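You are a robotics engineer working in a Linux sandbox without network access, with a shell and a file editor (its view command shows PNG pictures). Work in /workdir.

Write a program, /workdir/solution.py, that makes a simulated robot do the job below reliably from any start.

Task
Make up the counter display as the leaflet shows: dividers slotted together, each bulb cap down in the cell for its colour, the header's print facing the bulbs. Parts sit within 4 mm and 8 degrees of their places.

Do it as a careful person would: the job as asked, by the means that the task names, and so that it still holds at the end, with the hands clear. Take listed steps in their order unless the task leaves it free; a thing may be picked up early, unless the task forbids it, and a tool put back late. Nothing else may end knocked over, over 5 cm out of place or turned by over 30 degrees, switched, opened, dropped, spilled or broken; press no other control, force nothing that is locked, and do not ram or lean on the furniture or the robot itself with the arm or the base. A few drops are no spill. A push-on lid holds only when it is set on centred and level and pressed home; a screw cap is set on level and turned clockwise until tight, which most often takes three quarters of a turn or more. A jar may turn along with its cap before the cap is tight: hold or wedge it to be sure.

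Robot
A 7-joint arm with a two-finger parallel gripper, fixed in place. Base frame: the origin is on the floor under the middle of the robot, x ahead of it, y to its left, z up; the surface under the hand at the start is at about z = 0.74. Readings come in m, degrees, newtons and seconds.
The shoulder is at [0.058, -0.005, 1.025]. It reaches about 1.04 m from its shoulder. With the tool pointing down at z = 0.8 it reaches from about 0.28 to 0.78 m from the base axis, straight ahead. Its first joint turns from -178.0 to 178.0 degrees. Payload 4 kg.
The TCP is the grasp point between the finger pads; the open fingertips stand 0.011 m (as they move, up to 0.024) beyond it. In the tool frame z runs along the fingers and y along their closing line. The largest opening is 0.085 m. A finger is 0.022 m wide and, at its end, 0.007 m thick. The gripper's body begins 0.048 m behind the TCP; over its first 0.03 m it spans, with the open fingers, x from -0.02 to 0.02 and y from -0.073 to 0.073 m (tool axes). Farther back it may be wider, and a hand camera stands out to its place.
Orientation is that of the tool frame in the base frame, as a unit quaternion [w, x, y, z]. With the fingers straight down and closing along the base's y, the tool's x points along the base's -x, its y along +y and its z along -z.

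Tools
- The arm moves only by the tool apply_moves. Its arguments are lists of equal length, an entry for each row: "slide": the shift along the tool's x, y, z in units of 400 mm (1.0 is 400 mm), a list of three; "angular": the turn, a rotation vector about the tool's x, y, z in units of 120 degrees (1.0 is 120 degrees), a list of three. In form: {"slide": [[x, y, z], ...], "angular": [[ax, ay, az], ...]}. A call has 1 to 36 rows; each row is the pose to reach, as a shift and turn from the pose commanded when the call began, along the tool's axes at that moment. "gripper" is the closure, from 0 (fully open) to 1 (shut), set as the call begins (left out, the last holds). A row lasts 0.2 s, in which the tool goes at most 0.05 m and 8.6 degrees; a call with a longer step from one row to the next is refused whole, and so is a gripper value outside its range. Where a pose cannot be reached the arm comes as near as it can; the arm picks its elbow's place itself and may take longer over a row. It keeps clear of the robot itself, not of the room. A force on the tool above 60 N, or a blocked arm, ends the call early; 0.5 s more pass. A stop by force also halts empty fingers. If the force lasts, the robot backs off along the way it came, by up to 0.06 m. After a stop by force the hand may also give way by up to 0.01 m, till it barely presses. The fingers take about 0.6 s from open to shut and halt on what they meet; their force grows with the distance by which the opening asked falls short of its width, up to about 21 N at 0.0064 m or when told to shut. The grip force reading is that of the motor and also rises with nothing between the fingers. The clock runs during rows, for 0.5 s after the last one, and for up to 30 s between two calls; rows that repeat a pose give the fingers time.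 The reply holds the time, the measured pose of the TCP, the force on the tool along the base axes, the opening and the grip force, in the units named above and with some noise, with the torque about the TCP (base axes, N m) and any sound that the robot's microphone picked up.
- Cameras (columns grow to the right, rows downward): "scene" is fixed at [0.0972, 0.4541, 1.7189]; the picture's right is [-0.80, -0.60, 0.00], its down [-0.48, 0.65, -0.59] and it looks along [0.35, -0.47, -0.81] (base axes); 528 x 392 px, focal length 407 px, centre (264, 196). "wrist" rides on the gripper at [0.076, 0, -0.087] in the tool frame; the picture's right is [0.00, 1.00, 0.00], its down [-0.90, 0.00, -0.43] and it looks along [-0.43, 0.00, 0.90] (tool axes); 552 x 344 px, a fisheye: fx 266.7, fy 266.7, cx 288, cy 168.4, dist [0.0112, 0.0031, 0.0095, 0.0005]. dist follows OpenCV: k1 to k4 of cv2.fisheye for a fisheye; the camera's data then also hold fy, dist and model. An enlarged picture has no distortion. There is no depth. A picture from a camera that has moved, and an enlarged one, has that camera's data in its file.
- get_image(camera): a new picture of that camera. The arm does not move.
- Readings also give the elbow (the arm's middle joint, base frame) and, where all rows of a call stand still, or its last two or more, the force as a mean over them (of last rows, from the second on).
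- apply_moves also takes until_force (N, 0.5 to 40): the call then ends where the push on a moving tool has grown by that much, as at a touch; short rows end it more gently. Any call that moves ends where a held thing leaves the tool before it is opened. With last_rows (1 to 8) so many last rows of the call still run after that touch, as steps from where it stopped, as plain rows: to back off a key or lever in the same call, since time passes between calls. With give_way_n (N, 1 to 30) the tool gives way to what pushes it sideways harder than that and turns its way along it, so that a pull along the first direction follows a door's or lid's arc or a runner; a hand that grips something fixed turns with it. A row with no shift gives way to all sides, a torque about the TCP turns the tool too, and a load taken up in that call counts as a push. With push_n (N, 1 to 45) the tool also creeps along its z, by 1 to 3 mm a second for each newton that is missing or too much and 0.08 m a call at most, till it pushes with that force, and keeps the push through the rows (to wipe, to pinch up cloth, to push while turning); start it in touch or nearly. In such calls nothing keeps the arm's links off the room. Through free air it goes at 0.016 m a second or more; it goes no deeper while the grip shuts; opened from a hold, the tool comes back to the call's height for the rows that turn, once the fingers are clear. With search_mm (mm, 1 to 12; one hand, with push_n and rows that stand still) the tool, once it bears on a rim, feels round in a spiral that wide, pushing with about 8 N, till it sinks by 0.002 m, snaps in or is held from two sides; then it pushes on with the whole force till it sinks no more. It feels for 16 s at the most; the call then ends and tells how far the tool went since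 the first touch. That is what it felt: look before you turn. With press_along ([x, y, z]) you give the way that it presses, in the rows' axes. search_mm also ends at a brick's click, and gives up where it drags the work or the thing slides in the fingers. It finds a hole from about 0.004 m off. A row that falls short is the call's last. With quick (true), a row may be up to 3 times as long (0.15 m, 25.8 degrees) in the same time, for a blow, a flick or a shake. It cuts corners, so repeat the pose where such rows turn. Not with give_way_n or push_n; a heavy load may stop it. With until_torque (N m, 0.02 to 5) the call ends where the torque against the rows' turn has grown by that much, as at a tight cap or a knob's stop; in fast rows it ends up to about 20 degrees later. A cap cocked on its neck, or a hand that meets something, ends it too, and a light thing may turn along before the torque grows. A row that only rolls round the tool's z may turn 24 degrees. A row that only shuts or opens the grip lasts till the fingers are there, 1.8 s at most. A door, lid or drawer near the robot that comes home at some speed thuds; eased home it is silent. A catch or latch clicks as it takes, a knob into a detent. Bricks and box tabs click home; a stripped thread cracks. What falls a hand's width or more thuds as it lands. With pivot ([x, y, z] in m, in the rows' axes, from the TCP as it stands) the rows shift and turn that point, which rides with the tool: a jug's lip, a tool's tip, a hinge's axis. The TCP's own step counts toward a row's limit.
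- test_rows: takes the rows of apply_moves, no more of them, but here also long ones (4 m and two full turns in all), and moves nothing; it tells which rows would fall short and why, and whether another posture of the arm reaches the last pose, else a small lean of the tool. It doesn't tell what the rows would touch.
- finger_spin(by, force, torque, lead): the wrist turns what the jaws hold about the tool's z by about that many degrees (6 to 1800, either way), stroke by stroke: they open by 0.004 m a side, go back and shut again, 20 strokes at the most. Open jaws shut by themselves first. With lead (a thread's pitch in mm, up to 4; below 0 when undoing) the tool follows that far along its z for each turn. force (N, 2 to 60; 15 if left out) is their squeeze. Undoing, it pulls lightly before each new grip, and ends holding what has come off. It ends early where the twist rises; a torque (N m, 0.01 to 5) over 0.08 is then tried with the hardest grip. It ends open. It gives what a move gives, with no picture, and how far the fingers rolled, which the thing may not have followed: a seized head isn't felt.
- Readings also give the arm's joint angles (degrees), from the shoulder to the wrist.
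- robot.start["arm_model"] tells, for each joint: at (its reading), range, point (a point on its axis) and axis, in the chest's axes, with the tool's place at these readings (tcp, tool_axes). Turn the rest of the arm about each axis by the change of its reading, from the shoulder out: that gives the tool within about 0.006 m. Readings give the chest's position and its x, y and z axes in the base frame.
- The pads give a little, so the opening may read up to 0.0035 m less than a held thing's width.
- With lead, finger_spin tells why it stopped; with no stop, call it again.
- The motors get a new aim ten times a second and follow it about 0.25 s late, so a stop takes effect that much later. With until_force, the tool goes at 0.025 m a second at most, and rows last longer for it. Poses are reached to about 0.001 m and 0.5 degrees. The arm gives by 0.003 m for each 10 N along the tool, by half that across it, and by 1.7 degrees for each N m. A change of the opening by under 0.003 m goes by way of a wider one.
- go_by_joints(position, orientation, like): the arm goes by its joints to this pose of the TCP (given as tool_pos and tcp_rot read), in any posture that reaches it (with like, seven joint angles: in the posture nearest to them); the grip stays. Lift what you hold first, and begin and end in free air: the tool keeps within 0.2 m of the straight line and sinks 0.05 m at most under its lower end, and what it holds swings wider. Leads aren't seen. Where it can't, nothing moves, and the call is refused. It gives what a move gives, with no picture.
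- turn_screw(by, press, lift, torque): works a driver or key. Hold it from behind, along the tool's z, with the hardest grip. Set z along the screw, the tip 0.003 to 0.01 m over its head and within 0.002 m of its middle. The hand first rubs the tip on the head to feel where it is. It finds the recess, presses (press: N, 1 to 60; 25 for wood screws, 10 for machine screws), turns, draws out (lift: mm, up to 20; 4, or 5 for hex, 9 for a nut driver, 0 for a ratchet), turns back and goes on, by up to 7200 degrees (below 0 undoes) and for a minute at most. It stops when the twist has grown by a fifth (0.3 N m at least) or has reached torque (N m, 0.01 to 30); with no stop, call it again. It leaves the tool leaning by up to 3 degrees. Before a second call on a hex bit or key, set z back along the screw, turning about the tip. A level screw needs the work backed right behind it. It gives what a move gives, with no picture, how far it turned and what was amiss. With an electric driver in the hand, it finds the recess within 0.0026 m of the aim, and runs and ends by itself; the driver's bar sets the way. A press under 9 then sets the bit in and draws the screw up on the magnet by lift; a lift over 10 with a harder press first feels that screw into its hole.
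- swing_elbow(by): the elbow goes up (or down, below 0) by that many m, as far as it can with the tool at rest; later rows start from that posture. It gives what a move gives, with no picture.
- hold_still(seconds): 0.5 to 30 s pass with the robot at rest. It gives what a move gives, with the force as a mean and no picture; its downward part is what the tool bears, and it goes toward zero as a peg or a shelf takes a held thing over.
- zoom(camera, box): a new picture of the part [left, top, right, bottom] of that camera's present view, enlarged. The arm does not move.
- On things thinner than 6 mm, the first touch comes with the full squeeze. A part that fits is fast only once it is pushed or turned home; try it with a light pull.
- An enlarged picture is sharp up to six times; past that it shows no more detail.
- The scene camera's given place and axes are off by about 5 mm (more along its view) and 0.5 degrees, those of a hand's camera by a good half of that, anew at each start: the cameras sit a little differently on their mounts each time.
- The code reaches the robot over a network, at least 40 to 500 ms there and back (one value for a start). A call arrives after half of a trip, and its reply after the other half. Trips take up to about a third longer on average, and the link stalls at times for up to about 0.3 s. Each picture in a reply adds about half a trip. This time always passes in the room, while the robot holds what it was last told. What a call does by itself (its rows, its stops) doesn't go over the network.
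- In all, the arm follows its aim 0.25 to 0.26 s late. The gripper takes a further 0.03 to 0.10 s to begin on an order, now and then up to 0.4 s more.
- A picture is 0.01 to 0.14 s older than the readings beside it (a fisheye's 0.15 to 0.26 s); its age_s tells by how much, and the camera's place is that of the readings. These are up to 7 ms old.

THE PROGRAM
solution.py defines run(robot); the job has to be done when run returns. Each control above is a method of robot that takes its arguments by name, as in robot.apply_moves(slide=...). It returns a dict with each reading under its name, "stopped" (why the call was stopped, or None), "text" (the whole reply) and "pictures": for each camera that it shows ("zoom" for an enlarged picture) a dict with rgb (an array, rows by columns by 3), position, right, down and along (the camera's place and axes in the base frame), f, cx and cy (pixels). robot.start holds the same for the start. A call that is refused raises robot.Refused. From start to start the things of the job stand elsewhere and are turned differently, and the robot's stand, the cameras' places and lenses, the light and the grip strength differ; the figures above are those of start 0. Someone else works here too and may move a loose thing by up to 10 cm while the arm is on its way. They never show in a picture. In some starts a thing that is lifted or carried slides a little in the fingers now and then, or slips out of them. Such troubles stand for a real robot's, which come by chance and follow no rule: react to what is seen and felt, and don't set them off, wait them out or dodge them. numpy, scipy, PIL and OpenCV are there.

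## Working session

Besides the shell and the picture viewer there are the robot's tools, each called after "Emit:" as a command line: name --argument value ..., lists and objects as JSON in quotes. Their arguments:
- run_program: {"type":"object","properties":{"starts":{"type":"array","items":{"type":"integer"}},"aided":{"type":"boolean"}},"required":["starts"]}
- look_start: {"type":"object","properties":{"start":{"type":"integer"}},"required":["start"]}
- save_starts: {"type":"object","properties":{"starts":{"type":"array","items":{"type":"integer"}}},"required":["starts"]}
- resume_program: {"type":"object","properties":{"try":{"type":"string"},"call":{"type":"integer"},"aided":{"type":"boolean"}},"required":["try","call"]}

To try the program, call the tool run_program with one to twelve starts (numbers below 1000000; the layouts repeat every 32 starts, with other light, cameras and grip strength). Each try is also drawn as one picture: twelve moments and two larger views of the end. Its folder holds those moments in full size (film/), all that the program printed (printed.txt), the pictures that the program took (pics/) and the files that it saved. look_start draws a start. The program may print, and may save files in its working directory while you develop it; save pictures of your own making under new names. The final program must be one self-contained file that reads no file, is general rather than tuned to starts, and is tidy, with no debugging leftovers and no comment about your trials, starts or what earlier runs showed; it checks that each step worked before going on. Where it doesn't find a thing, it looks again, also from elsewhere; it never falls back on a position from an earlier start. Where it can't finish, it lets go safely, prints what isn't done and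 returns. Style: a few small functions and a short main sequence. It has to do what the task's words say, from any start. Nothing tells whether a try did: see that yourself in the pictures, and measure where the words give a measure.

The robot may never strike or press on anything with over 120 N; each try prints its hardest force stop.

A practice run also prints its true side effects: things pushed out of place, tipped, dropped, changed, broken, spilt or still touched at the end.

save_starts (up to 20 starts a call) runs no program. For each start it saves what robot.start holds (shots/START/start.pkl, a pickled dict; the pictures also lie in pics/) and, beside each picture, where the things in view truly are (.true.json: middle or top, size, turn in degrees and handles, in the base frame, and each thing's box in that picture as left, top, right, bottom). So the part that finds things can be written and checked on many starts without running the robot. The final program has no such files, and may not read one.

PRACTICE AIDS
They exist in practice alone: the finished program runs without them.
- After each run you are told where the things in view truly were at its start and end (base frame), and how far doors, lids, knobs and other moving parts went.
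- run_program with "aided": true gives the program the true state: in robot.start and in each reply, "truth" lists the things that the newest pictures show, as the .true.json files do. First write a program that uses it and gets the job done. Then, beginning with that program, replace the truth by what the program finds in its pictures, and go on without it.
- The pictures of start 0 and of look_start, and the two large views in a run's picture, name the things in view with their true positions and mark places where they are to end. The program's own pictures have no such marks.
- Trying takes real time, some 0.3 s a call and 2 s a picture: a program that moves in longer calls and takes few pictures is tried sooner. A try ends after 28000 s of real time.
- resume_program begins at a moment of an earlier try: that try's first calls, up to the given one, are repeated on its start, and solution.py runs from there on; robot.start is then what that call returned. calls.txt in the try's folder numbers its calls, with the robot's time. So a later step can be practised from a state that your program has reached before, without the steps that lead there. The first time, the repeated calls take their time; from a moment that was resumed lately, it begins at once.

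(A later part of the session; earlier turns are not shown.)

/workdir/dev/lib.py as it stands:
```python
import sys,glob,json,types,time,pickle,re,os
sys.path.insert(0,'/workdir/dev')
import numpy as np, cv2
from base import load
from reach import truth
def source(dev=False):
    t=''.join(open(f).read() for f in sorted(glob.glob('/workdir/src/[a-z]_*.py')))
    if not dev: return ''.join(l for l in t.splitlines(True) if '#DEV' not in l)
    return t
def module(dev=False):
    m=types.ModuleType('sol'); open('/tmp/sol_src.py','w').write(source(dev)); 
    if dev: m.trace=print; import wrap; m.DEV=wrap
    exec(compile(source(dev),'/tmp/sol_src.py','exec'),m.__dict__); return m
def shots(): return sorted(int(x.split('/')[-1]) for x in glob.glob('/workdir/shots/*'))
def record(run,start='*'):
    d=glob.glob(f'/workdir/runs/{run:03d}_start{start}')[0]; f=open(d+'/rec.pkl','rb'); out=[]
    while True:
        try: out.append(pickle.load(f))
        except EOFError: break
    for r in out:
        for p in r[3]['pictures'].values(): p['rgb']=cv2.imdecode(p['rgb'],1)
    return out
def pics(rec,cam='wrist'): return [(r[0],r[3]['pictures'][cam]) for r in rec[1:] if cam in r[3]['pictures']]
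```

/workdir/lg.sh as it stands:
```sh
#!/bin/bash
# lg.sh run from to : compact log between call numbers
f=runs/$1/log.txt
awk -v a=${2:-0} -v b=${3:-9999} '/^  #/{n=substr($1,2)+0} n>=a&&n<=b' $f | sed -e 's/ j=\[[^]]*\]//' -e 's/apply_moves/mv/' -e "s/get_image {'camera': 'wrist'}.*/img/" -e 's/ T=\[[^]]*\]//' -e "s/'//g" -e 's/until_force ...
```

View /workdir/runs/042_start97/film.png

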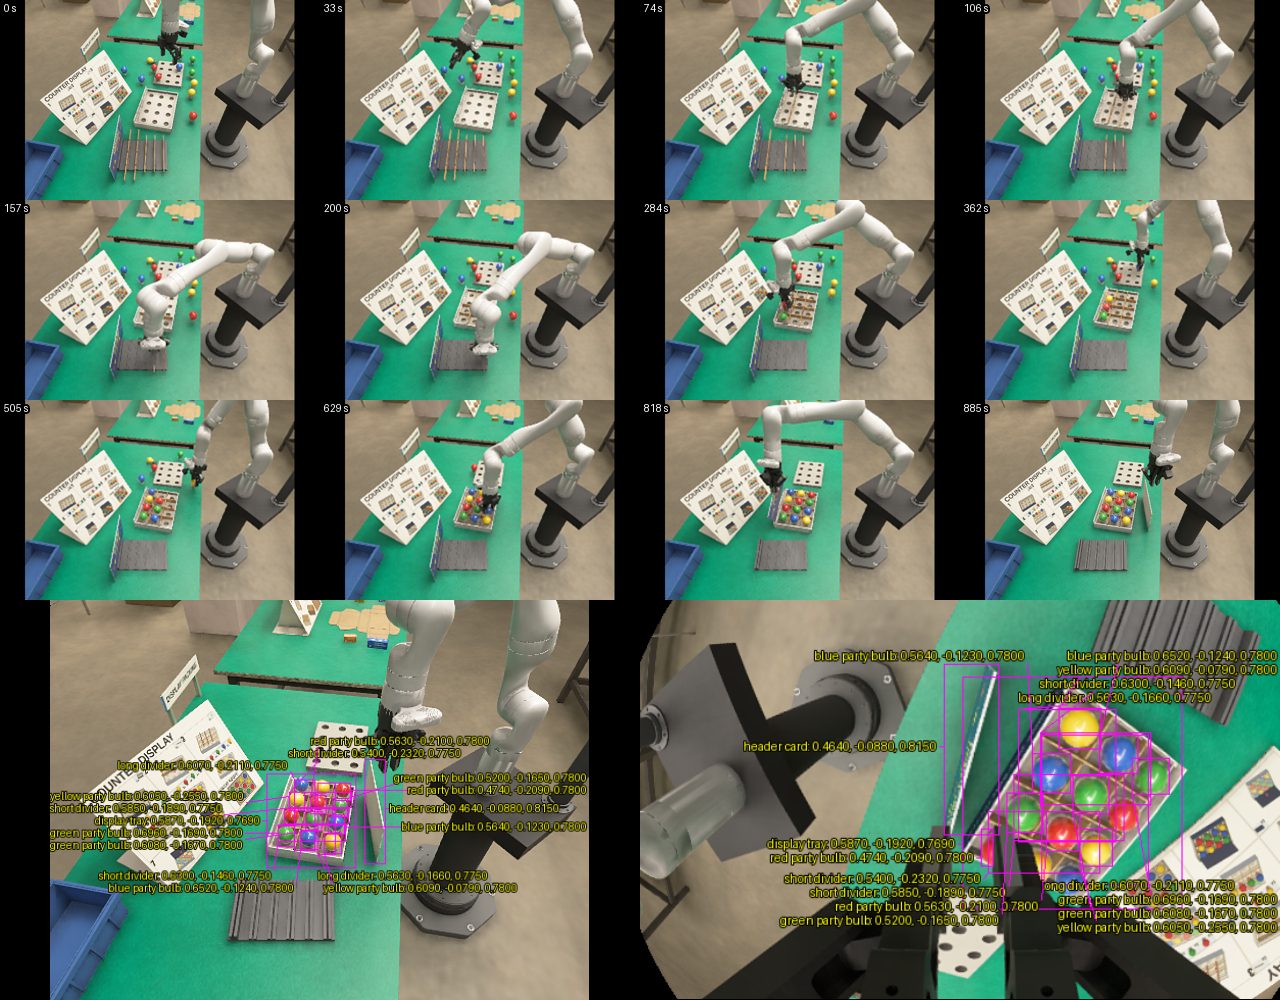

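```bash
cd /workdir && ./lg.sh 042_start97 304 335 260; echo ------; ./lg.sh 042_start122 318 371 260
```

```text
  #304 img
   card fit [-0.0058  0.0094] 65 65
   end -1 False -0.5 0.9299812 0.19011747837066653
   TRUE card err mm [ 1.6  2.8 -0. ] yaw -0.7 tilt 3
GRIP ((-2.7755575615628914e-17), 0, 15, 18, 0) 21.540837382986325
  #305 mv {gripper: 0.776, rows: 18} t=716.7 p=[0.8559, -0.0772, 0.9468] F=[-0.1, 0.0, -0.2] w=0.0192 g=0.0  
  #306 img
   card fit [-0.0003  0.0996] 38 38
   TRUE card err mm [ 1.6  3.1 -0. ] yaw -0.8 tilt 3
  #307 mv {uf: 4.0, rows: 9} t=720.2 p=[0.8733, -0.0745, 0.9057] F=[-0.1, 0.3, -0.8] w=0.0192 g=0.1  
  #308 mv {gripper: 1.0, rows: 1} t=721.6 p=[0.8726, -0.074, 0.9061] F=[-3.0, 2.1, 0.7] w=0.0059 g=25.5  
  #309 mv {rows: 7} t=724.0 p=[0.8738, -0.0748, 0.938] F=[0.4, 0.4, -0.2] w=0.0024 g=22.1  
  #310 mv {rows: 13} t=727.6 p=[0.6429, -0.2661, 0.9894] F=[0.5, 0.3, 0.2] w=0.0024 g=21.5  
  #311 img
   tray fit [0.0017 0.001  0.1117] [18. 16.  0. 24.] [19. 16.  0. 24.]
   held None tray [0.0017 0.001 ]
   TRUE held header moved in hand mm (tool axes) [-1.2 -0.6  0.6] left after look None tilt 0
  #312 mv {uf: 2.0, rows: 8} t=731.0 p=[0.6373, -0.2639, 0.9522] F=[-0.7, -0.6, -0.3] w=0.0024 g=21.3  
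  #313 mv {rows: 2} t=732.3 p=[0.6391, -0.262, 0.9516] F=[0.3, -0.4, -1.2] w=0.0024 g=20.5  
  #314 mv {rows: 2} t=733.7 p=[0.6382, -0.2633, 0.9514] F=[0.1, -0.4, -0.5] w=0.0024 g=21.4  
  #315 mv {rows: 7} t=736.1 p=[0.6444, -0.27, 0.951] F=[-0.7, 1.2, -0.7] w=0.0028 g=20.3  
  #316 mv {rows: 2} t=737.4 p=[0.6441, -0.2685, 0.9489] F=[-0.9, 0.5, -0.2] w=0.0028 g=21.2  
   header at [ 0.1  2.9 45.5] [-0.9  0.5 -0.2] [-0.07 -0.   -0.08]
  #317 mv {rows: 2} t=738.7 p=[0.6452, -0.2687, 0.9468] F=[0.1, 0.5, -0.7] w=0.0028 g=21.1  
   header at [-0.6  3.8 43.4] [ 0.1  0.5 -0.7] [-0.15 -0.05 -0.1 ]
  #318 mv {rows: 2} t=740.1 p=[0.6442, -0.2696, 0.9449] F=[-0.4, 1.1, 0.2] w=0.0028 g=21.5  
   header at [ 0.7  3.8 41.5] [-0.4  1.1  0.2] [-0.13  0.01 -0.12]
  #319 mv {rows: 2} t=741.5 p=[0.6445, -0.2686, 0.9435] F=[-0.9, 0.5, -0.3] w=0.0028 g=21.4  
   header at [-0.2  3.3 40.1] [-0.9  0.5 -0.3] [-0.11 -0.07 -0.1 ]
  #320 mv {rows: 3} t=743.1 p=[0.6479, -0.2653, 0.9473] F=[-0.2, 1.0, 0.3] w=0.0028 g=21.0  
  #321 mv {rows: 2} t=744.5 p=[0.6477, -0.2658, 0.9457] F=[-1.4, 0.9, 0.0] w=0.0028 g=21.3  
   header at [-4.4  3.4 42.3] [-1.4  0.9  0. ] [-0.13 -0.05 -0.1 ]
  #322 mv {rows: 2} t=745.9 p=[0.6479, -0.2656, 0.9437] F=[0.0, 0.7, -0.8] w=0.0028 g=21.1  
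   header at [-4.7  3.4 40.3] [ 0.   0.7 -0.8] [-0.1  -0.05 -0.06]
  #323 mv {rows: 2} t=747.3 p=[0.6474, -0.2659, 0.9409] F=[-0.5, 0.7, -1.4] w=0.0028 g=21.4  
   header at [-4.1  3.3 37.5] [-0.5  0.7 -1.4] [-0.11  0.06 -0.09]
  #324 mv {rows: 2} t=748.7 p=[0.6474, -0.2655, 0.9395] F=[-0.2, 0.1, 0.5] w=0.0028 g=21.6  
   header at [-4.4  3.  36.1] [-0.2  0.1  0.5] [-0.14  0.01 -0.1 ]
  #325 mv {rows: 2} t=750.0 p=[0.6476, -0.2667, 0.9392] F=[-2.2, 0.7, 3.3] w=0.0028 g=21.1  
   header at [-3.7  4.  35.8] [-2.2  0.7  3.3] [-0.17  0.15 -0.12]
  #326 mv {rows: 2} t=751.4 p=[0.6475, -0.2668, 0.9388] F=[-2.3, -0.1, 4.3] w=0.0028 g=21.4  
   header at [-3.6  4.  35.4] [-2.3 -0.1  4.3] [-0.16  0.24 -0.12]
  #327 mv {rows: 3} t=753.0 p=[0.6451, -0.2688, 0.9391] F=[-1.4, 0.4, -0.4] w=0.0028 g=21.3  
  #328 mv {rows: 2} t=754.3 p=[0.6454, -0.2688, 0.9366] F=[-1.1, 1.4, -0.1] w=0.0028 g=21.7  
   header at [-0.7  4.  33.2] [-1.1  1.4 -0.1] [-0.17 -0.03 -0.12]
  #329 mv {rows: 2} t=755.6 p=[0.6452, -0.2685, 0.9354] F=[-1.9, 1.0, 0.1] w=0.0028 g=21.3  
   header at [-0.7  3.7 32. ] [-1.9  1.   0.1] [-0.13 -0.   -0.13]
  #330 mv {rows: 2} t=757.0 p=[0.6449, -0.2686, 0.9334] F=[-1.1, 1.1, 0.4] w=0.0028 g=21.5  
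   header at [-0.5  3.5 30. ] [-1.1  1.1  0.4] [-0.12 -0.07 -0.11]
  #331 mv {rows: 2} t=758.3 p=[0.6449, -0.2686, 0.9308] F=[-0.7, 0.9, -0.7] w=0.0028 g=22.0  
   header at [-0.5  3.5 27.4] [-0.7  0.9 -0.7] [-0.13 -0.02 -0.1 ]
  #332 mv {rows: 2} t=759.6 p=[0.6449, -0.2691, 0.9293] F=[-0.7, 1.2, 0.4] w=0.0028 g=21.3  
   header at [-0.1  3.9 25.9] [-0.7  1.2  0.4] [-0.18 -0.01 -0.15]
  #333 mv {rows: 2} t=760.9 p=[0.6442, -0.2689, 0.9266] F=[-0.6, 0.9, -0.6] w=0.0028 g=21.3  
   header at [ 0.3  3.3 23.2] [-0.6  0.9 -0.6] [-0.1  -0.08 -0.12]
  #334 mv {rows: 3} t=762.5 p=[0.6474, -0.2666, 0.931] F=[-2.4, -0.8, 1.3] w=0.0028 g=20.8  
  #335 mv {rows: 2} t=763.9 p=[0.6476, -0.267, 0.9301] F=[-2.0, 0.4, 1.6] w=0.0028 g=21.5  
   header at [-3.5  4.2 26.7] [-2.   0.4  1.6] [-0.13 -0.17 -0.15]
------
  #318 mv {rows: 3} t=690.1 p=[0.3189, 0.3206, 0.9286] F=[-0.4, 2.4, -0.8] w=0.0024 g=38.6  
  #319 mv {rows: 2} t=691.3 p=[0.3191, 0.3203, 0.9271] F=[0.0, 2.7, 0.9] w=0.0024 g=38.8  
   header at [-4.2  4.5 22.8] [0.  2.7 0.9] [-0.2  -0.17  0.02]
  #320 mv {rows: 3} t=692.8 p=[0.3215, 0.3188, 0.9308] F=[-0.9, 1.5, 0.6] w=0.0024 g=38.6  
  #321 mv {rows: 2} t=694.0 p=[0.3213, 0.3186, 0.9293] F=[-1.6, 3.2, 1.8] w=0.0024 g=39.0  
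   header at [-7.   4.2 25. ] [-1.6  3.2  1.8] [-0.12 -0.33  0.1 ]
  #322 mv {rows: 3} t=695.4 p=[0.324, 0.3154, 0.933] F=[-1.8, 3.0, -0.2] w=0.0024 g=39.2  
  #323 mv {rows: 2} t=696.6 p=[0.3241, 0.3159, 0.932] F=[-2.0, 2.1, 2.6] w=0.0024 g=38.8  
   header at [-10.8   4.1  27.7] [-2.   2.1  2.6] [-0.06 -0.3   0.05]
  #324 mv {rows: 3} t=698.1 p=[0.3273, 0.3127, 0.935] F=[-1.6, 1.8, 0.2] w=0.0024 g=39.3  
  #325 mv {rows: 2} t=699.4 p=[0.3267, 0.313, 0.9342] F=[-1.7, 3.2, 1.8] w=0.0024 g=38.8  
   header at [-14.7   4.3  29.9] [-1.7  3.2  1.8] [-0.01 -0.27  0.17]
  #326 mv {rows: 3} t=701.0 p=[0.3299, 0.3097, 0.9364] F=[-2.4, 1.5, 0.9] w=0.0024 g=38.9  
  #327 mv {rows: 2} t=702.3 p=[0.3305, 0.3102, 0.9352] F=[-2.8, 2.2, 2.5] w=0.0024 g=38.4  
   header at [-19.4   3.6  30.9] [-2.8  2.2  2.5] [ 0.03 -0.35  0.15]
  #328 mv {rows: 3} t=703.7 p=[0.3331, 0.306, 0.939] F=[-1.8, 0.8, 0.1] w=0.0024 g=39.0  
  #329 mv {rows: 2} t=705.0 p=[0.333, 0.3067, 0.9373] F=[-1.9, 1.7, 1.3] w=0.0024 g=39.0  
   header at [-23.6   4.3  33. ] [-1.9  1.7  1.3] [-0.01 -0.18  0.21]
  #330 mv {rows: 3} t=706.4 p=[0.3358, 0.3034, 0.941] F=[-2.1, 1.7, -1.0] w=0.0024 g=38.7  
  #331 mv {rows: 2} t=707.6 p=[0.335, 0.3035, 0.9404] F=[-1.2, 2.0, 3.4] w=0.0024 g=38.5  
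   header at [-27.3   5.1  36.1] [-1.2  2.   3.4] [-0.03 -0.23  0.2 ]
  #332 mv {rows: 3} t=709.1 p=[0.3382, 0.3008, 0.9433] F=[-1.4, 1.6, 1.0] w=0.0024 g=39.3  
  #333 mv {rows: 2} t=710.3 p=[0.3383, 0.3011, 0.9424] F=[-1.4, 1.5, 2.5] w=0.0024 g=39.2  
   header at [-31.4   4.5  38.1] [-1.4  1.5  2.5] [-0.07 -0.25  0.02]
  #334 mv {rows: 3} t=711.8 p=[0.3421, 0.2972, 0.9444] F=[0.1, -0.2, -0.8] w=0.0024 g=38.4  
  #335 mv {rows: 2} t=713.1 p=[0.3419, 0.2976, 0.9431] F=[0.3, -0.3, -0.6] w=0.0024 g=39.3  
   header at [-36.4   4.4  38.8] [ 0.3 -0.3 -0.6] [-0.08 -0.01  0.08]
  #336 mv {rows: 2} t=714.3 p=[0.3418, 0.2984, 0.9425] F=[-0.5, 1.9, 3.3] w=0.0024 g=39.4  
   header at [-35.7   3.9  38.2] [-0.5  1.9  3.3] [-0.1   0.14  0.  ]
  #337 mv {rows: 2} t=715.5 p=[0.3414, 0.2988, 0.942] F=[-1.5, 1.7, 4.7] w=0.0024 g=38.9  
   header at [-35.2   3.9  37.7] [-1.5  1.7  4.7] [-0.04  0.28  0.  ]
  #338 mv {rows: 3} t=717.0 p=[0.3391, 0.3008, 0.9431] F=[0.5, 0.5, -0.5] w=0.0024 g=39.3  
  #339 mv {rows: 2} t=718.3 p=[0.3387, 0.3015, 0.9419] F=[-1.6, 1.8, 3.0] w=0.0024 g=38.6  
   header at [-31.4   3.9  37.6] [-1.6  1.8  3. ] [-0.04  0.2   0.01]
  #340 mv {rows: 2} t=719.6 p=[0.3385, 0.302, 0.9414] F=[-0.3, 1.7, 6.4] w=0.0024 g=39.2  
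   header at [-30.9   3.7  37.1] [-0.3  1.7  6.4] [-0.01  0.3  -0.01]
  #341 mv {rows: 3} t=721.0 p=[0.3363, 0.3034, 0.9423] F=[-0.3, 0.4, 0.5] w=0.0024 g=39.0  
  #342 mv {rows: 2} t=722.2 p=[0.3362, 0.3035, 0.942] F=[-0.3, 0.1, 3.0] w=0.0024 g=38.8  
   header at [-28.2   4.3  37.7] [-0.3  0.1  3. ] [-0.09  0.08  0.06]
  #343 mv {rows: 2} t=723.6 p=[0.3359, 0.3034, 0.9418] F=[0.1, 1.9, 6.3] w=0.0024 g=38.9  
   header at [-28.    4.5  37.5] [0.1 1.9 6.3] [-0.07  0.14  0.04]
  #344 mv {rows: 2} t=724.8 p=[0.3361, 0.3037, 0.9416] F=[-0.9, 0.8, 9.5] w=0.0024 g=39.4  
   header at [-28.    4.2  37.3] [-0.9  0.8  9.5] [-0.03  0.2   0.03]
  #345 mv {rows: 2} t=726.1 p=[0.3365, 0.3044, 0.9414] F=[-0.7, 0.6, 15.3] w=0.0024 g=38.7  
   header at [-27.7   3.4  37.1] [-0.7  0.6 15.3] [0.03 0.22 0.  ]
  #346 mv {rows: 3} t=727.6 p=[0.3354, 0.3046, 0.9415] F=[1.8, -2.2, 7.5] w=0.0024 g=39.2  
  #347 mv {rows: 2} t=728.9 p=[0.3355, 0.3051, 0.9414] F=[2.1, -2.2, 11.3] w=0.0024 g=38.3  
   header at [-26.5   3.6  37.1] [ 2.1 -2.2 11.3] [-0.01  0.18  0.03]
  #348 mv {rows: 2} t=730.2 p=[0.3357, 0.3056, 0.9414] F=[1.3, -1.2, 13.3] w=0.0024 g=39.0  
   header at [-26.3   3.1  37.1] [ 1.3 -1.2 13.3] [0.03 0.14 0.03]
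  #349 mv {rows: 2} t=731.4 p=[0.3358, 0.306, 0.9414] F=[1.3, -1.5, 16.7] w=0.0024 g=39.3  
   header at [-26.1   2.8  37.1] [ 1.3 -1.5 16.7] [ 0.06  0.15 -0.02]
  #350 mv {rows: 2} t=732.7 p=[0.3357, 0.3061, 0.9413] F=[1.2, -2.5, 22.2] w=0.0024 g=39.0  
   header at [-26.    2.8  37. ] [ 1.2 -2.5 22.2] [0.09 0.12 0.04]
  #351 mv {rows: 2} t=733.9 p=[0.336, 0.3065, 0.9413] F=[2.2, -2.6, 26.3] w=0.0024 g=38.7  
   header at [-25.9   2.3  37. ] [ 2.2 -2.6 26.3] [0.14 0.11 0.02]
  #352 mv {rows: 2} t=735.1 p=[0.3365, 0.3069, 0.9413] F=[1.3, -3.4, 30.6] w=0.0024 g=38.9  
   header at [-26.    1.6  37. ] [ 1.3 -3.4 30.6] [0.14 0.11 0.02]
  #353 mv {rows: 2} t=736.4 p=[0.3371, 0.3076, 0.9413] F=[0.2, -2.3, 34.8] w=0.003 g=39.1  
   header at [-25.9   0.7  37. ] [ 0.2 -2.3 34.8] [0.2  0.1  0.07]
  #354 mv {rows: 2} t=737.6 p=[0.3371, 0.3077, 0.9413] F=[1.2, -2.4, 37.4] w=0.003 g=38.9  
   header at [-25.8   0.7  37. ] [ 1.2 -2.4 37.4] [0.22 0.06 0.04]
  #355 mv {rows: 2} t=738.9 p=[0.3373, 0.308, 0.9413] F=[2.5, -3.1, 39.3] w=0.003 g=39.1  
   header at [-25.8   0.3  37. ] [ 2.5 -3.1 39.3] [0.2  0.11 0.02]
  #356 mv {rows: 2} t=740.1 p=[0.3375, 0.3081, 0.9413] F=[1.7, -2.7, 43.6] w=0.003 g=39.2  
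   header at [-25.8   0.1  37. ] [ 1.7 -2.7 43.6] [0.23 0.11 0.07]
  #357 mv {rows: 2} t=741.3 p=[0.3379, 0.3089, 0.9414] F=[1.8, -2.8, 47.4] w=0.003 g=38.8  
   header at [-25.5  -0.8  37.1] [ 1.8 -2.8 47.4] [0.28 0.11 0.07]
  #358 mv {rows: 2} t=742.6 p=[0.3382, 0.3093, 0.9413] F=[2.1, -2.8, 51.7] w=0.003 g=39.3  
   header at [-25.5  -1.3  37. ] [ 2.1 -2.8 51.7] [0.3  0.1  0.05]
  #359 mv {rows: 2} t=743.8 p=[0.3382, 0.3092, 0.9391] F=[2.2, -2.9, 51.4] w=0.003 g=39.8  
   header at [-25.5  -1.2  34.8] [ 2.2 -2.9 51.4] [0.38 0.06 0.11]
  #360 mv {rows: 2} t=745.1 p=[0.3374, 0.3086, 0.9365] F=[1.5, -3.2, 51.7] w=0.003 g=39.4  
   header at [-25.4  -0.2  32.2] [ 1.5 -3.2 51.7] [0.41 0.09 0.09]
  #361 mv {rows: 2} t=746.3 p=[0.3373, 0.309, 0.9349] F=[0.5, -4.3, 52.3] w=0.003 g=39.0  
   header at [-25.   -0.4  30.6] [ 0.5 -4.3 52.3] [0.51 0.1  0.13]
  #362 mv {rows: 2} t=747.6 p=[0.3367, 0.3087, 0.9324] F=[0.7, -4.3, 52.5] w=0.003 g=39.6  
   header at [-24.8   0.2  28.1] [ 0.7 -4.3 52.5] [0.52 0.04 0.13]
  #363 mv {rows: 2} t=748.8 p=[0.3363, 0.3082, 0.93] F=[1.2, -5.0, 51.4] w=0.003 g=39.0  
   header at [-24.9   0.9  25.7] [ 1.2 -5.  51.4] [0.5  0.04 0.12]
   short of seat 0.025673321282972172
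  #364 mv {rows: 8} t=751.4 p=[0.378, 0.3566, 1.02] F=[-0.1, 0.5, 0.5] w=0.0025 g=38.8  
  #365 img
NOTE put aside at [0.2411 0.4368 0.74  ] 0.020984499
  #366 mv {rows: 10} t=754.9 p=[0.241, 0.4357, 0.9713] F=[0.6, 0.5, 0.4] w=0.0025 g=38.8  
  #367 mv {uf: 6.0, rows: 36} t=757.4 p=[0.2418, 0.4373, 0.9376] F=[0.3, 0.4, -0.8] w=0.0025 g=39.1 stopped in row 9: force; the commanded pose now lies on the rows line, as far along as the tool got stopped in row 9: the force on the tool changed by as much a
  #368 mv {gripper: 0.794, rows: 1} t=758.7 p=[0.2417, 0.4374, 0.9376] F=[0.1, -0.6, 0.5] w=0.0181 g=0.0  
  #369 mv {rows: 5} t=760.5 p=[0.2419, 0.4367, 0.9885] F=[1.3, 0.5, -0.4] w=0.0181 g=0.1  
  #370 mv {rows: 6} t=762.7 p=[0.2394, 0.4381, 1.0464] F=[1.0, -0.5, 0.3] w=0.0181 g=0.0  heard: thud
  #371 img
```

```bash
cd /workdir && ./lg.sh 042_start110 276 304 260
```

```text
  #276 mv {rows: 2} t=530.6 p=[0.495, 0.4765, 0.8297] F=[0.7, 0.6, -0.2] w=0.045 g=33.4  
  #277 mv {uf: 5.0, rows: 9} t=533.3 p=[0.4956, 0.4762, 0.8086] F=[0.5, 0.1, 0.2] w=0.045 g=33.3 stopped in row 9: force; the commanded pose now lies on the rows line, as far along as the tool got stopped in row 9: the force on the tool changed by as much as w
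   short of seat 5.686013254679878e-06
  #278 mv {gripper: 0.412, rows: 1} t=534.3 p=[0.4956, 0.4762, 0.8086] F=[0.2, 0.0, 0.4] w=0.05 g=0.1  
  #279 mv {rows: 5} t=535.9 p=[0.4958, 0.4768, 0.8585] F=[-0.4, 0.1, -0.2] w=0.05 g=0.1  
  #280 img
   globe 0.5208333333333334
   seated miss [1.5 0.  0.8]
  #281 mv {rows: 16} t=540.1 p=[0.1558, 0.8063, 0.9831] F=[-0.8, -0.3, -0.2] w=0.05 g=0.1  
  #282 img
   card fit [-0.0065 -0.0166] 54 52
   end -1 False 1.8 0.73830736 0.06819067895412446
   TRUE card err mm [ 1.  4. -0.] yaw 0.2 tilt 3
GRIP ((-2.7755575615628914e-17), 0, 0, 18, 0) 12.270378512953464
  #283 mv {gripper: 0.776, rows: 11} t=543.4 p=[0.1886, 0.7596, 0.9503] F=[0.3, 0.8, -0.2] w=0.0188 g=0.0  
  #284 img
   card fit [-0.0004  0.0936] 38 38
   TRUE card err mm [ 1.   4.4 -0. ] yaw 0.1 tilt 3
  #285 mv {uf: 4.0, rows: 10} t=546.2 p=[0.1961, 0.7727, 0.9067] F=[-0.3, -0.2, 0.4] w=0.0188 g=0.0  
  #286 mv {gripper: 1.0, rows: 1} t=547.2 p=[0.1953, 0.7714, 0.9065] F=[-0.1, -2.1, 0.3] w=0.0058 g=31.6  
  #287 mv {rows: 7} t=549.5 p=[0.1962, 0.773, 0.9382] F=[-0.4, -0.3, -0.5] w=0.0001 g=27.0 stopped in row 7: the held thing left the tool stopped in row 7: the held thing left the tool; the commanded pose is now the measured one
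NOTE card slipped
  #288 mv {gripper: 0.776, rows: 1} t=550.5 p=[0.1962, 0.773, 0.9382] F=[-0.9, -0.3, -0.2] w=0.0189 g=0.0  
  #289 mv {rows: 5} t=552.0 p=[0.1924, 0.7642, 0.9871] F=[0.1, -0.4, -0.5] w=0.0189 g=0.1  
  #290 mv {rows: 5} t=553.7 p=[0.1563, 0.7707, 0.9694] F=[0.5, 0.2, 0.7] w=0.0189 g=0.1  
  #291 img
   card fit [ 0.0019 -0.3754] 34 34
   end -1 False -2.7 0.79065347 0.11440151929855345
   TRUE card err mm [ 0.7  4.3 -0. ] yaw 0.5 tilt 3
GRIP ((-2.7755575615628914e-17), 0, 0, 18, 0) 12.272376428764002
  #292 mv {gripper: 0.776, rows: 5} t=555.8 p=[0.1917, 0.7604, 0.9504] F=[-0.3, -1.1, 1.0] w=0.0189 g=0.1  
  #293 img
   card fit [0.     0.0034] 39 38
   TRUE card err mm [ 0.7  4.2 -0. ] yaw 0.5 tilt 3
  #294 mv {uf: 4.0, rows: 10} t=558.5 p=[0.1979, 0.7732, 0.9079] F=[-0.2, 1.1, -0.8] w=0.0189 g=0.2  
  #295 mv {gripper: 1.0, rows: 1} t=559.7 p=[0.1974, 0.7715, 0.9079] F=[-2.2, -0.4, 0.6] w=0.005 g=31.1  
  #296 mv {rows: 7} t=561.7 p=[0.1979, 0.7731, 0.9388] F=[0.1, 0.2, -0.1] w=0.0026 g=27.9  
  #297 mv {rows: 15} t=564.0 p=[0.264, 0.6686, 1.0091] F=[-0.2, 0.2, 0.4] w=0.0 g=27.4 stopped in row 8: the held thing left the tool stopped in row 8: the held thing left the tool; the commanded pose is now the measured one
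NOTE card slipped
  #298 mv {gripper: 0.776, rows: 1} t=565.0 p=[0.2611, 0.6696, 1.0079] F=[0.5, -1.1, 0.2] w=0.0186 g=0.2  
  #299 mv {rows: 5} t=566.6 p=[0.2582, 0.6649, 1.058] F=[0.1, 0.2, 0.4] w=0.0186 g=0.0  
  #300 mv {rows: 7} t=568.6 p=[0.1547, 0.7909, 0.9772] F=[-0.6, 0.2, -0.4] w=0.0186 g=0.0  
  #301 img
   card fit [0. 0.] 0 37
  #302 mv {rows: 7} t=571.0 p=[0.3129, 0.7188, 0.9768] F=[-0.5, -0.1, -0.6] w=0.0186 g=0.1  
  #303 img
   card fit [0. 0.] 0 36
  #304 mv {rows: 7} t=573.3 p=[0.1981, 0.6923, 1.0773] F=[0.6, -0.4, 0.4] w=0.0186 g=0.1  
```

```bash
cd /workdir && ./lg.sh 042_start120 18 56 200 | grep -v "img$" | cut -c1-190; echo ...; ./lg.sh 042_start120 108 201 240 | grep -v " mv \|img$"| cut -c1-240
```

```text
   card fit [ 0.0013 -0.1637] 30 28
   end 1 True -1.0 0.40617204 -0.13465574383735657
   TRUE card err mm [-0.2 -0.5  0. ] yaw 0.2 tilt 0
  #19 mv {uf: 4.0, rows: 10} t=42.5 p=[0.0903, 0.7079, 0.7876] F=[1.2, -0.1, 0.1] w=0.019 g=0.0  
  #20 mv {gripper: 1.0, rows: 1} t=43.5 p=[0.0905, 0.7081, 0.7871] F=[0.6, 0.2, -0.8] w=0.0024 g=23.8  
  #21 mv {rows: 7} t=45.5 p=[0.0909, 0.7085, 0.8163] F=[0.7, -0.6, 0.3] w=0.0024 g=23.6  
  #22 mv {rows: 17} t=49.5 p=[0.3579, 0.4967, 0.8679] F=[-0.4, 0.2, 0.8] w=0.0024 g=23.7  
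   tray fit [ 0.      0.0001 -0.0341] [19. 24. 14.  0. 44.] [19. 24. 14.  0. 48.]
   end 1 True -1.7 0.41455853 0.16995218396186826
   held None tray [0.     0.0001]
   TRUE held divider moved in hand mm (tool axes) [-1.   0.1 -0.4] left after look None tilt 0
  #24 mv {uf: 4.0, rows: 9} t=52.2 p=[0.3597, 0.4989, 0.8233] F=[-0.4, 0.1, 0.1] w=0.0024 g=23.6  
  #25 mv {rows: 2} t=53.2 p=[0.3589, 0.4979, 0.8235] F=[-1.2, 0.1, -0.5] w=0.0024 g=24.2  
  #26 mv {uf: 5.0, rows: 9} t=55.8 p=[0.3582, 0.4974, 0.8013] F=[-0.9, -0.6, 0.9] w=0.0024 g=23.8 stopped in row 9: force; the commanded pose now lies on the rows line, as far along as the t
   short of seat -2.1072277666567274e-05
  #27 mv {gripper: 0.847, rows: 1} t=56.7 p=[0.3582, 0.4973, 0.8011] F=[0.2, 0.1, 0.0] w=0.0129 g=0.0  
  #28 mv {rows: 5} t=58.3 p=[0.3581, 0.4968, 0.8513] F=[0.3, 0.1, 1.0] w=0.0129 g=0.1  
  #29 mv {rows: 12} t=61.4 p=[0.1936, 0.4548, 0.8885] F=[-0.1, -0.1, -0.3] w=0.0129 g=0.1  
   tray fit [-0.0008 -0.0007 -0.0895] [20.  0. 13. 23. 66.] [20.  0. 13. 23. 66.]
   card fit [-0.0022 -1.311 ] 22 25
   seated ends [ 0.8 -5.1]
NOTE divider not seated
  #31 mv {gripper: 0.776, rows: 12} t=64.8 p=[0.3587, 0.4979, 0.8462] F=[0.4, 0.0, 0.1] w=0.0189 g=0.1  
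  #32 mv {uf: 4.0, rows: 10} t=67.4 p=[0.3577, 0.4973, 0.8006] F=[0.5, -0.3, -0.2] w=0.0189 g=0.1  
  #33 mv {gripper: 1.0, rows: 1} t=68.6 p=[0.3578, 0.4972, 0.8009] F=[-1.1, 0.1, -0.5] w=0.0026 g=23.8  
  #34 mv {rows: 7} t=70.6 p=[0.3584, 0.4973, 0.8306] F=[-0.2, 1.1, -0.5] w=0.0026 g=23.4  
  #35 mv {rows: 4} t=72.0 p=[0.359, 0.4972, 0.8665] F=[-0.4, -0.5, -0.9] w=0.0026 g=23.8  
   tray fit [-0.0006 -0.0008 -0.1371] [19. 24. 14.  1. 38.] [19. 24. 14.  1. 40.]
   end 1 True -2.0 0.38708144 0.1617495119571686
   held None tray [-0.0006 -0.0008]
   TRUE held divider moved in hand mm (tool axes) [-1.6  0.1 -0.7] left after look None tilt 1
  #37 mv {uf: 4.0, rows: 9} t=74.7 p=[0.3577, 0.4982, 0.8236] F=[-0.6, 0.4, 0.3] w=0.0026 g=23.3  
  #38 mv {uf: 5.0, rows: 9} t=77.0 p=[0.3584, 0.4981, 0.8054] F=[-0.2, -0.1, 0.3] w=0.0026 g=23.8 stopped in row 8: force; the commanded pose now lies on the rows line, as far along as the t
   short of seat 0.004097328417070778
  #39 mv {gripper: 0.847, rows: 1} t=77.9 p=[0.3575, 0.4977, 0.8056] F=[0.0, -0.3, 0.2] w=0.0126 g=0.1  
  #40 mv {rows: 5} t=79.5 p=[0.3574, 0.4975, 0.8555] F=[-0.8, 0.7, -0.1] w=0.0126 g=0.1  
  #41 mv {rows: 12} t=82.5 p=[0.1916, 0.456, 0.8882] F=[0.4, -0.1, 0.3] w=0.0126 g=0.0  
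   tray fit [-0.0003 -0.0001  0.1509] [19.  0. 13. 21. 60.] [19.  0. 13. 21. 62.]
   card fit [ 0.0054 -2.8389] 24 25
   seated ends [11.6 -0.9]
NOTE divider not seated
  #43 mv {gripper: 0.776, rows: 12} t=85.9 p=[0.3587, 0.4983, 0.8499] F=[-0.1, -0.2, -0.4] w=0.019 g=0.0  
  #44 mv {uf: 4.0, rows: 10} t=88.5 p=[0.3584, 0.4994, 0.8046] F=[-0.1, -0.9, -0.2] w=0.019 g=0.1  
  #45 mv {gripper: 1.0, rows: 1} t=89.5 p=[0.3583, 0.4994, 0.8046] F=[-0.5, -0.4, 0.2] w=0.0025 g=23.2  
  #46 mv {rows: 7} t=91.5 p=[0.3581, 0.4992, 0.8352] F=[-0.2, 0.0, 0.0] w=0.0025 g=23.5  
  #47 mv {rows: 4} t=92.9 p=[0.3573, 0.4991, 0.8673] F=[-0.3, 0.0, -0.2] w=0.0025 g=22.9  
   tray fit [-0.0001  0.0003  0.1688] [20. 24. 13.  1. 46.] [20. 24. 13.  1. 48.]
   end 1 True -1.5 0.4069869 0.15478427708148948
   held [-0.0005  0.      0.    ] tray [-0.0001  0.0003]
   TRUE held divider moved in hand mm (tool axes) [-0.3 -0.  -6. ] left after look [ 0.2 -0.  -6. ] tilt 4
  #49 mv {uf: 4.0, rows: 9} t=95.7 p=[0.3586, 0.4988, 0.823] F=[-0.7, -0.6, 0.0] w=0.0025 g=23.3  
  #50 mv {rows: 2} t=96.7 p=[0.3578, 0.4978, 0.8233] F=[0.0, -0.3, -0.2] w=0.0025 g=23.5  
  #51 mv {uf: 5.0, rows: 9} t=99.2 p=[0.3589, 0.4977, 0.8042] F=[-0.9, -1.1, 1.4] w=0.0025 g=23.3 stopped in row 9: force; the commanded pose now lies on the rows line, as far along as the t
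   short of seat 0.003030199376720888
  #52 mv {gripper: 0.847, rows: 1} t=100.1 p=[0.3583, 0.4968, 0.8041] F=[-0.3, 0.6, 0.4] w=0.0128 g=0.2  
  #53 mv {rows: 5} t=101.7 p=[0.3587, 0.4973, 0.8543] F=[-0.4, -0.4, -0.2] w=0.0128 g=0.1  
  #54 mv {rows: 12} t=104.8 p=[0.1928, 0.456, 0.8876] F=[-0.5, 0.1, 0.8] w=0.0128 g=0.1  
   tray fit [-0.     -0.0003 -0.0131] [19.  0. 13. 22. 66.] [19.  0. 13. 22. 67.]
   card fit [-0.0007 -0.3206] 24 25
   seated ends [ 0.  -1.4]
  #56 mv {rows: 13} t=108.3 p=[0.0437, 0.7353, 0.9591] F=[-0.3, -0.3, 0.0] w=0.0128 g=0.1  
...
   tray fit [ 0.0002 -0.0004  0.0204] [ 7. 22. 24. 22. 37.] [ 7. 22. 24. 22. 41.]
   end -1 False -0.5 0.41056168 0.1391857266426087
   held [-0.0005 -0.      0.    ] tray [ 0.0002 -0.0004]
   TRUE held divider moved in hand mm (tool axes) [-0.1  0.2 -0.1] left after look [-0.6  0.2 -0.1] tilt 0
   short of seat 0.00020533700536851107
   tray fit [-0.     -0.0002 -0.0865] [21.  0. 13. 17. 29.] [21.  0. 13. 17. 31.]
   card fit [-0.0016 -0.1917] 33 34
   seated ends [-1.3 -1.9]
   cap 76 0.7882 True 0.55 1.0 0.0
GRIP (345, 8, 315) 2.8203537964853167
   globe 0.9791666666666666
   low look miss [ 0.7  0.5 -0.2] z 0.7912
   TRUE bulb err mm [ 1.3  0.2 -1.2] tilt 0 yaw 18.0
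NOTE put aside at [0.5246 0.1009 0.74  ] 0.035
   cap 76 0.7894 True 0.92 1.0 0.0
GRIP (165, 0, 45) 2.8728487520076906
   globe 0.9791666666666666
   low look miss [-0.8  0.1 -0.4] z 0.7924
   TRUE bulb err mm [ 0.1  0.4 -2.4] tilt 0 yaw -38.0
NOTE put aside at [0.512  0.1368 0.74  ] 0.0179845
   cap 76 0.7872 True 0.06 0.93 0.42
   cap 50 0.7872 True 0.1 0.86 0.44
GRIP (330, 0, 45) 0.7544326654964133
   globe 0.0625
   low look miss None z 0.79
GRIP (315, 0, 315) 3.6444326654964128
   globe 0.8541666666666666
   low look miss [-0.1  0.2 -0.1] z 0.7625
   TRUE bulb err mm [  4.6 -12.4  10.5] tilt 76 yaw 146.0
NOTE put aside at [ 0.5496 -0.0168  0.74  ] 0.024984498
GRIP (0, 44, 225) 111.73306764267213
   globe 0.5416666666666666
NOTE lying bulb at [ 0.544 -0.017  0.762] cap toward 0
   low look miss [-0.2 -0.8 -0.3] z 0.7625
NOTE untangle [31.1, 36.0, 47.6, 136.2, -121.4, 32.2, -60.1]
  #182 go_by_joints {position: [(0.5096584009458949), (-0.017530614900249136), (1.08)], orientation: [(6.123230680582578e-17), (-0.0010405821629492927), (0.9999994585942346), (6.371728075528404e-20)], like: [(-2.2326321791142307), 20, 0, 80
GRIP (0, 0, 225) 0.1549089761896486
   globe 0.875
   low look miss [-0.  -0.1 -0. ] z 0.7625
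   TRUE bulb err mm [-5.3 11.4 10.5] tilt 76 yaw 11.0
NOTE put aside at [0.5368 0.0754 0.74  ] 0.053937998
```

View /workdir/runs/042_start120/film.png

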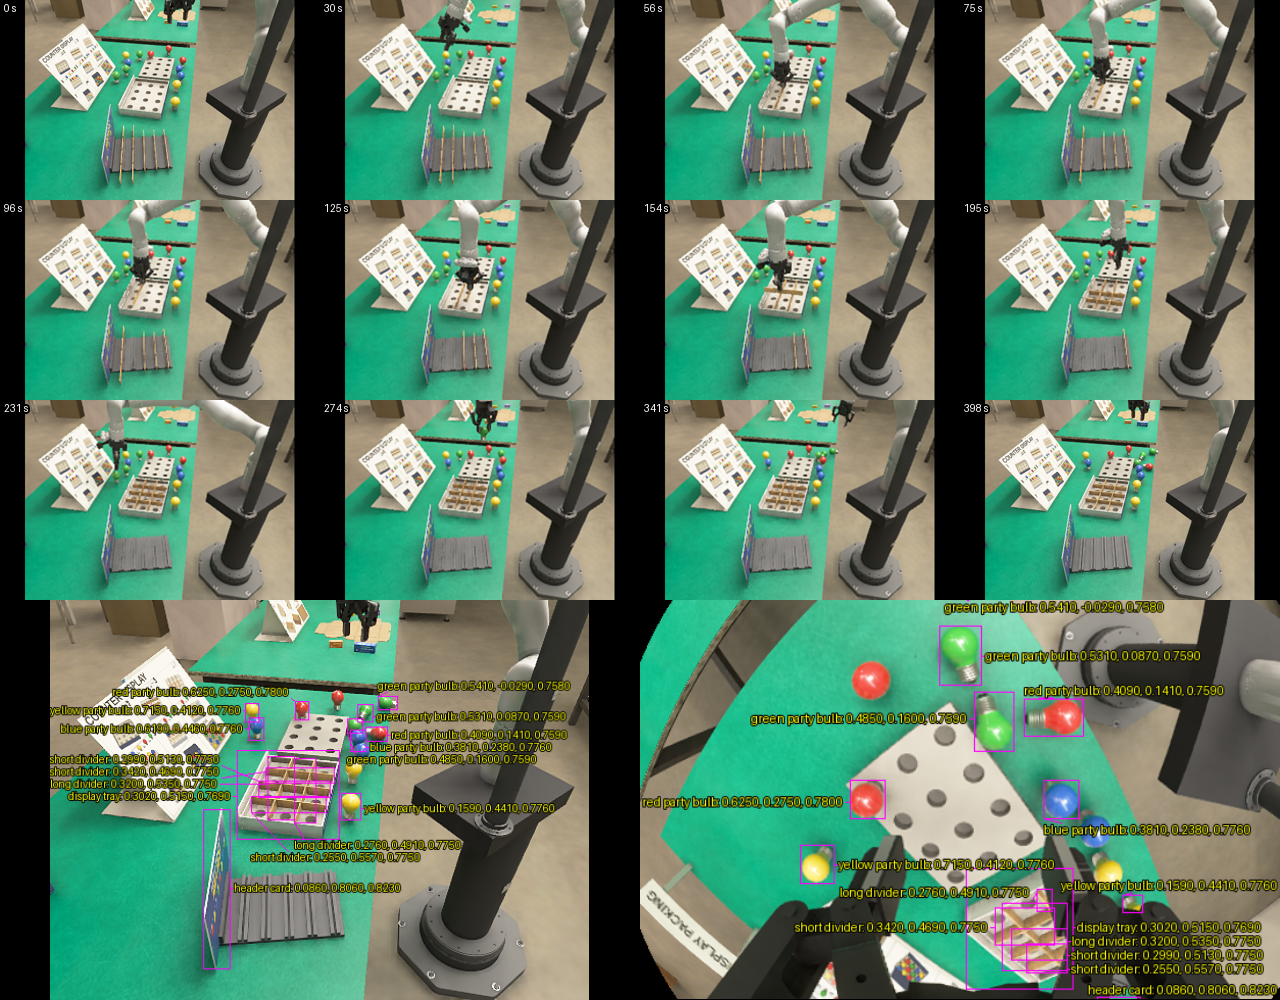

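```bash
cd /workdir && ./lg.sh 042_start120 112 201 200 | grep -n "img$\|cap \|NOTE" | cut -c1-100 | head -60; cat dev/sheet.py
```

```text
6:  #116 img
11:  #118 img
12:   cap 76 0.7882 True 0.55 1.0 0.0
15:  #120 img
23:  #125 img
24:NOTE put aside at [0.5246 0.1009 0.74  ] 0.035
30:  #131 img
32:  #133 img
33:   cap 76 0.7894 True 0.92 1.0 0.0
36:  #135 img
44:  #140 img
45:NOTE put aside at [0.512  0.1368 0.74  ] 0.0179845
51:  #146 img
53:  #148 img
54:   cap 76 0.7872 True 0.06 0.93 0.42
55:   cap 50 0.7872 True 0.1 0.86 0.44
58:  #150 img
62:  #152 img
64:  #154 img
67:  #156 img
75:  #161 img
76:NOTE put aside at [ 0.5496 -0.0168  0.74  ] 0.024984498
82:  #167 img
84:  #169 img
86:  #171 img
88:  #173 img
92:  #176 img
94:NOTE lying bulb at [ 0.544 -0.017  0.762] cap toward 0
99:NOTE untangle [31.1, 36.0, 47.6, 136.2, -121.4, 32.2, -60.1]
104:  #184 img
107:  #186 img
115:  #191 img
116:NOTE put aside at [0.5368 0.0754 0.74  ] 0.053937998
122:  #197 img
124:  #199 img
126:  #201 img
"""sheet.py cols scale run:start:call ... -> v/a.png"""
from lib import *
cols,scale=int(sys.argv[1]),float(sys.argv[2]); ims=[]; cache={}
for a in sys.argv[3:]:
    r,s,n=map(int,a.split(':'))
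    if (r,s) not in cache: cache[r,s]=dict(pics(record(r,s)))
    im=cache[r,s][n]['rgb'].copy(); im=cv2.resize(im,None,fx=scale,fy=scale,interpolation=cv2.INTER_CUBIC); cv2.putText(im,a,(4,14),0,.45,(255,255,0),1); ims.append(im)
while len(ims)%cols: ims.append(ims[0]*0)
cv2.imwrite('v/a.png',np.vstack([np.hstack(ims[i:i+cols]) for i in range(0,len(ims),cols)])[...,::-1])
```

```bash
cd /workdir && python dev/sheet.py 2 1.2 42:120:118 42:120:133 42:120:125 42:120:140 42:120:148 42:120:169
```

```text
(no output)
```

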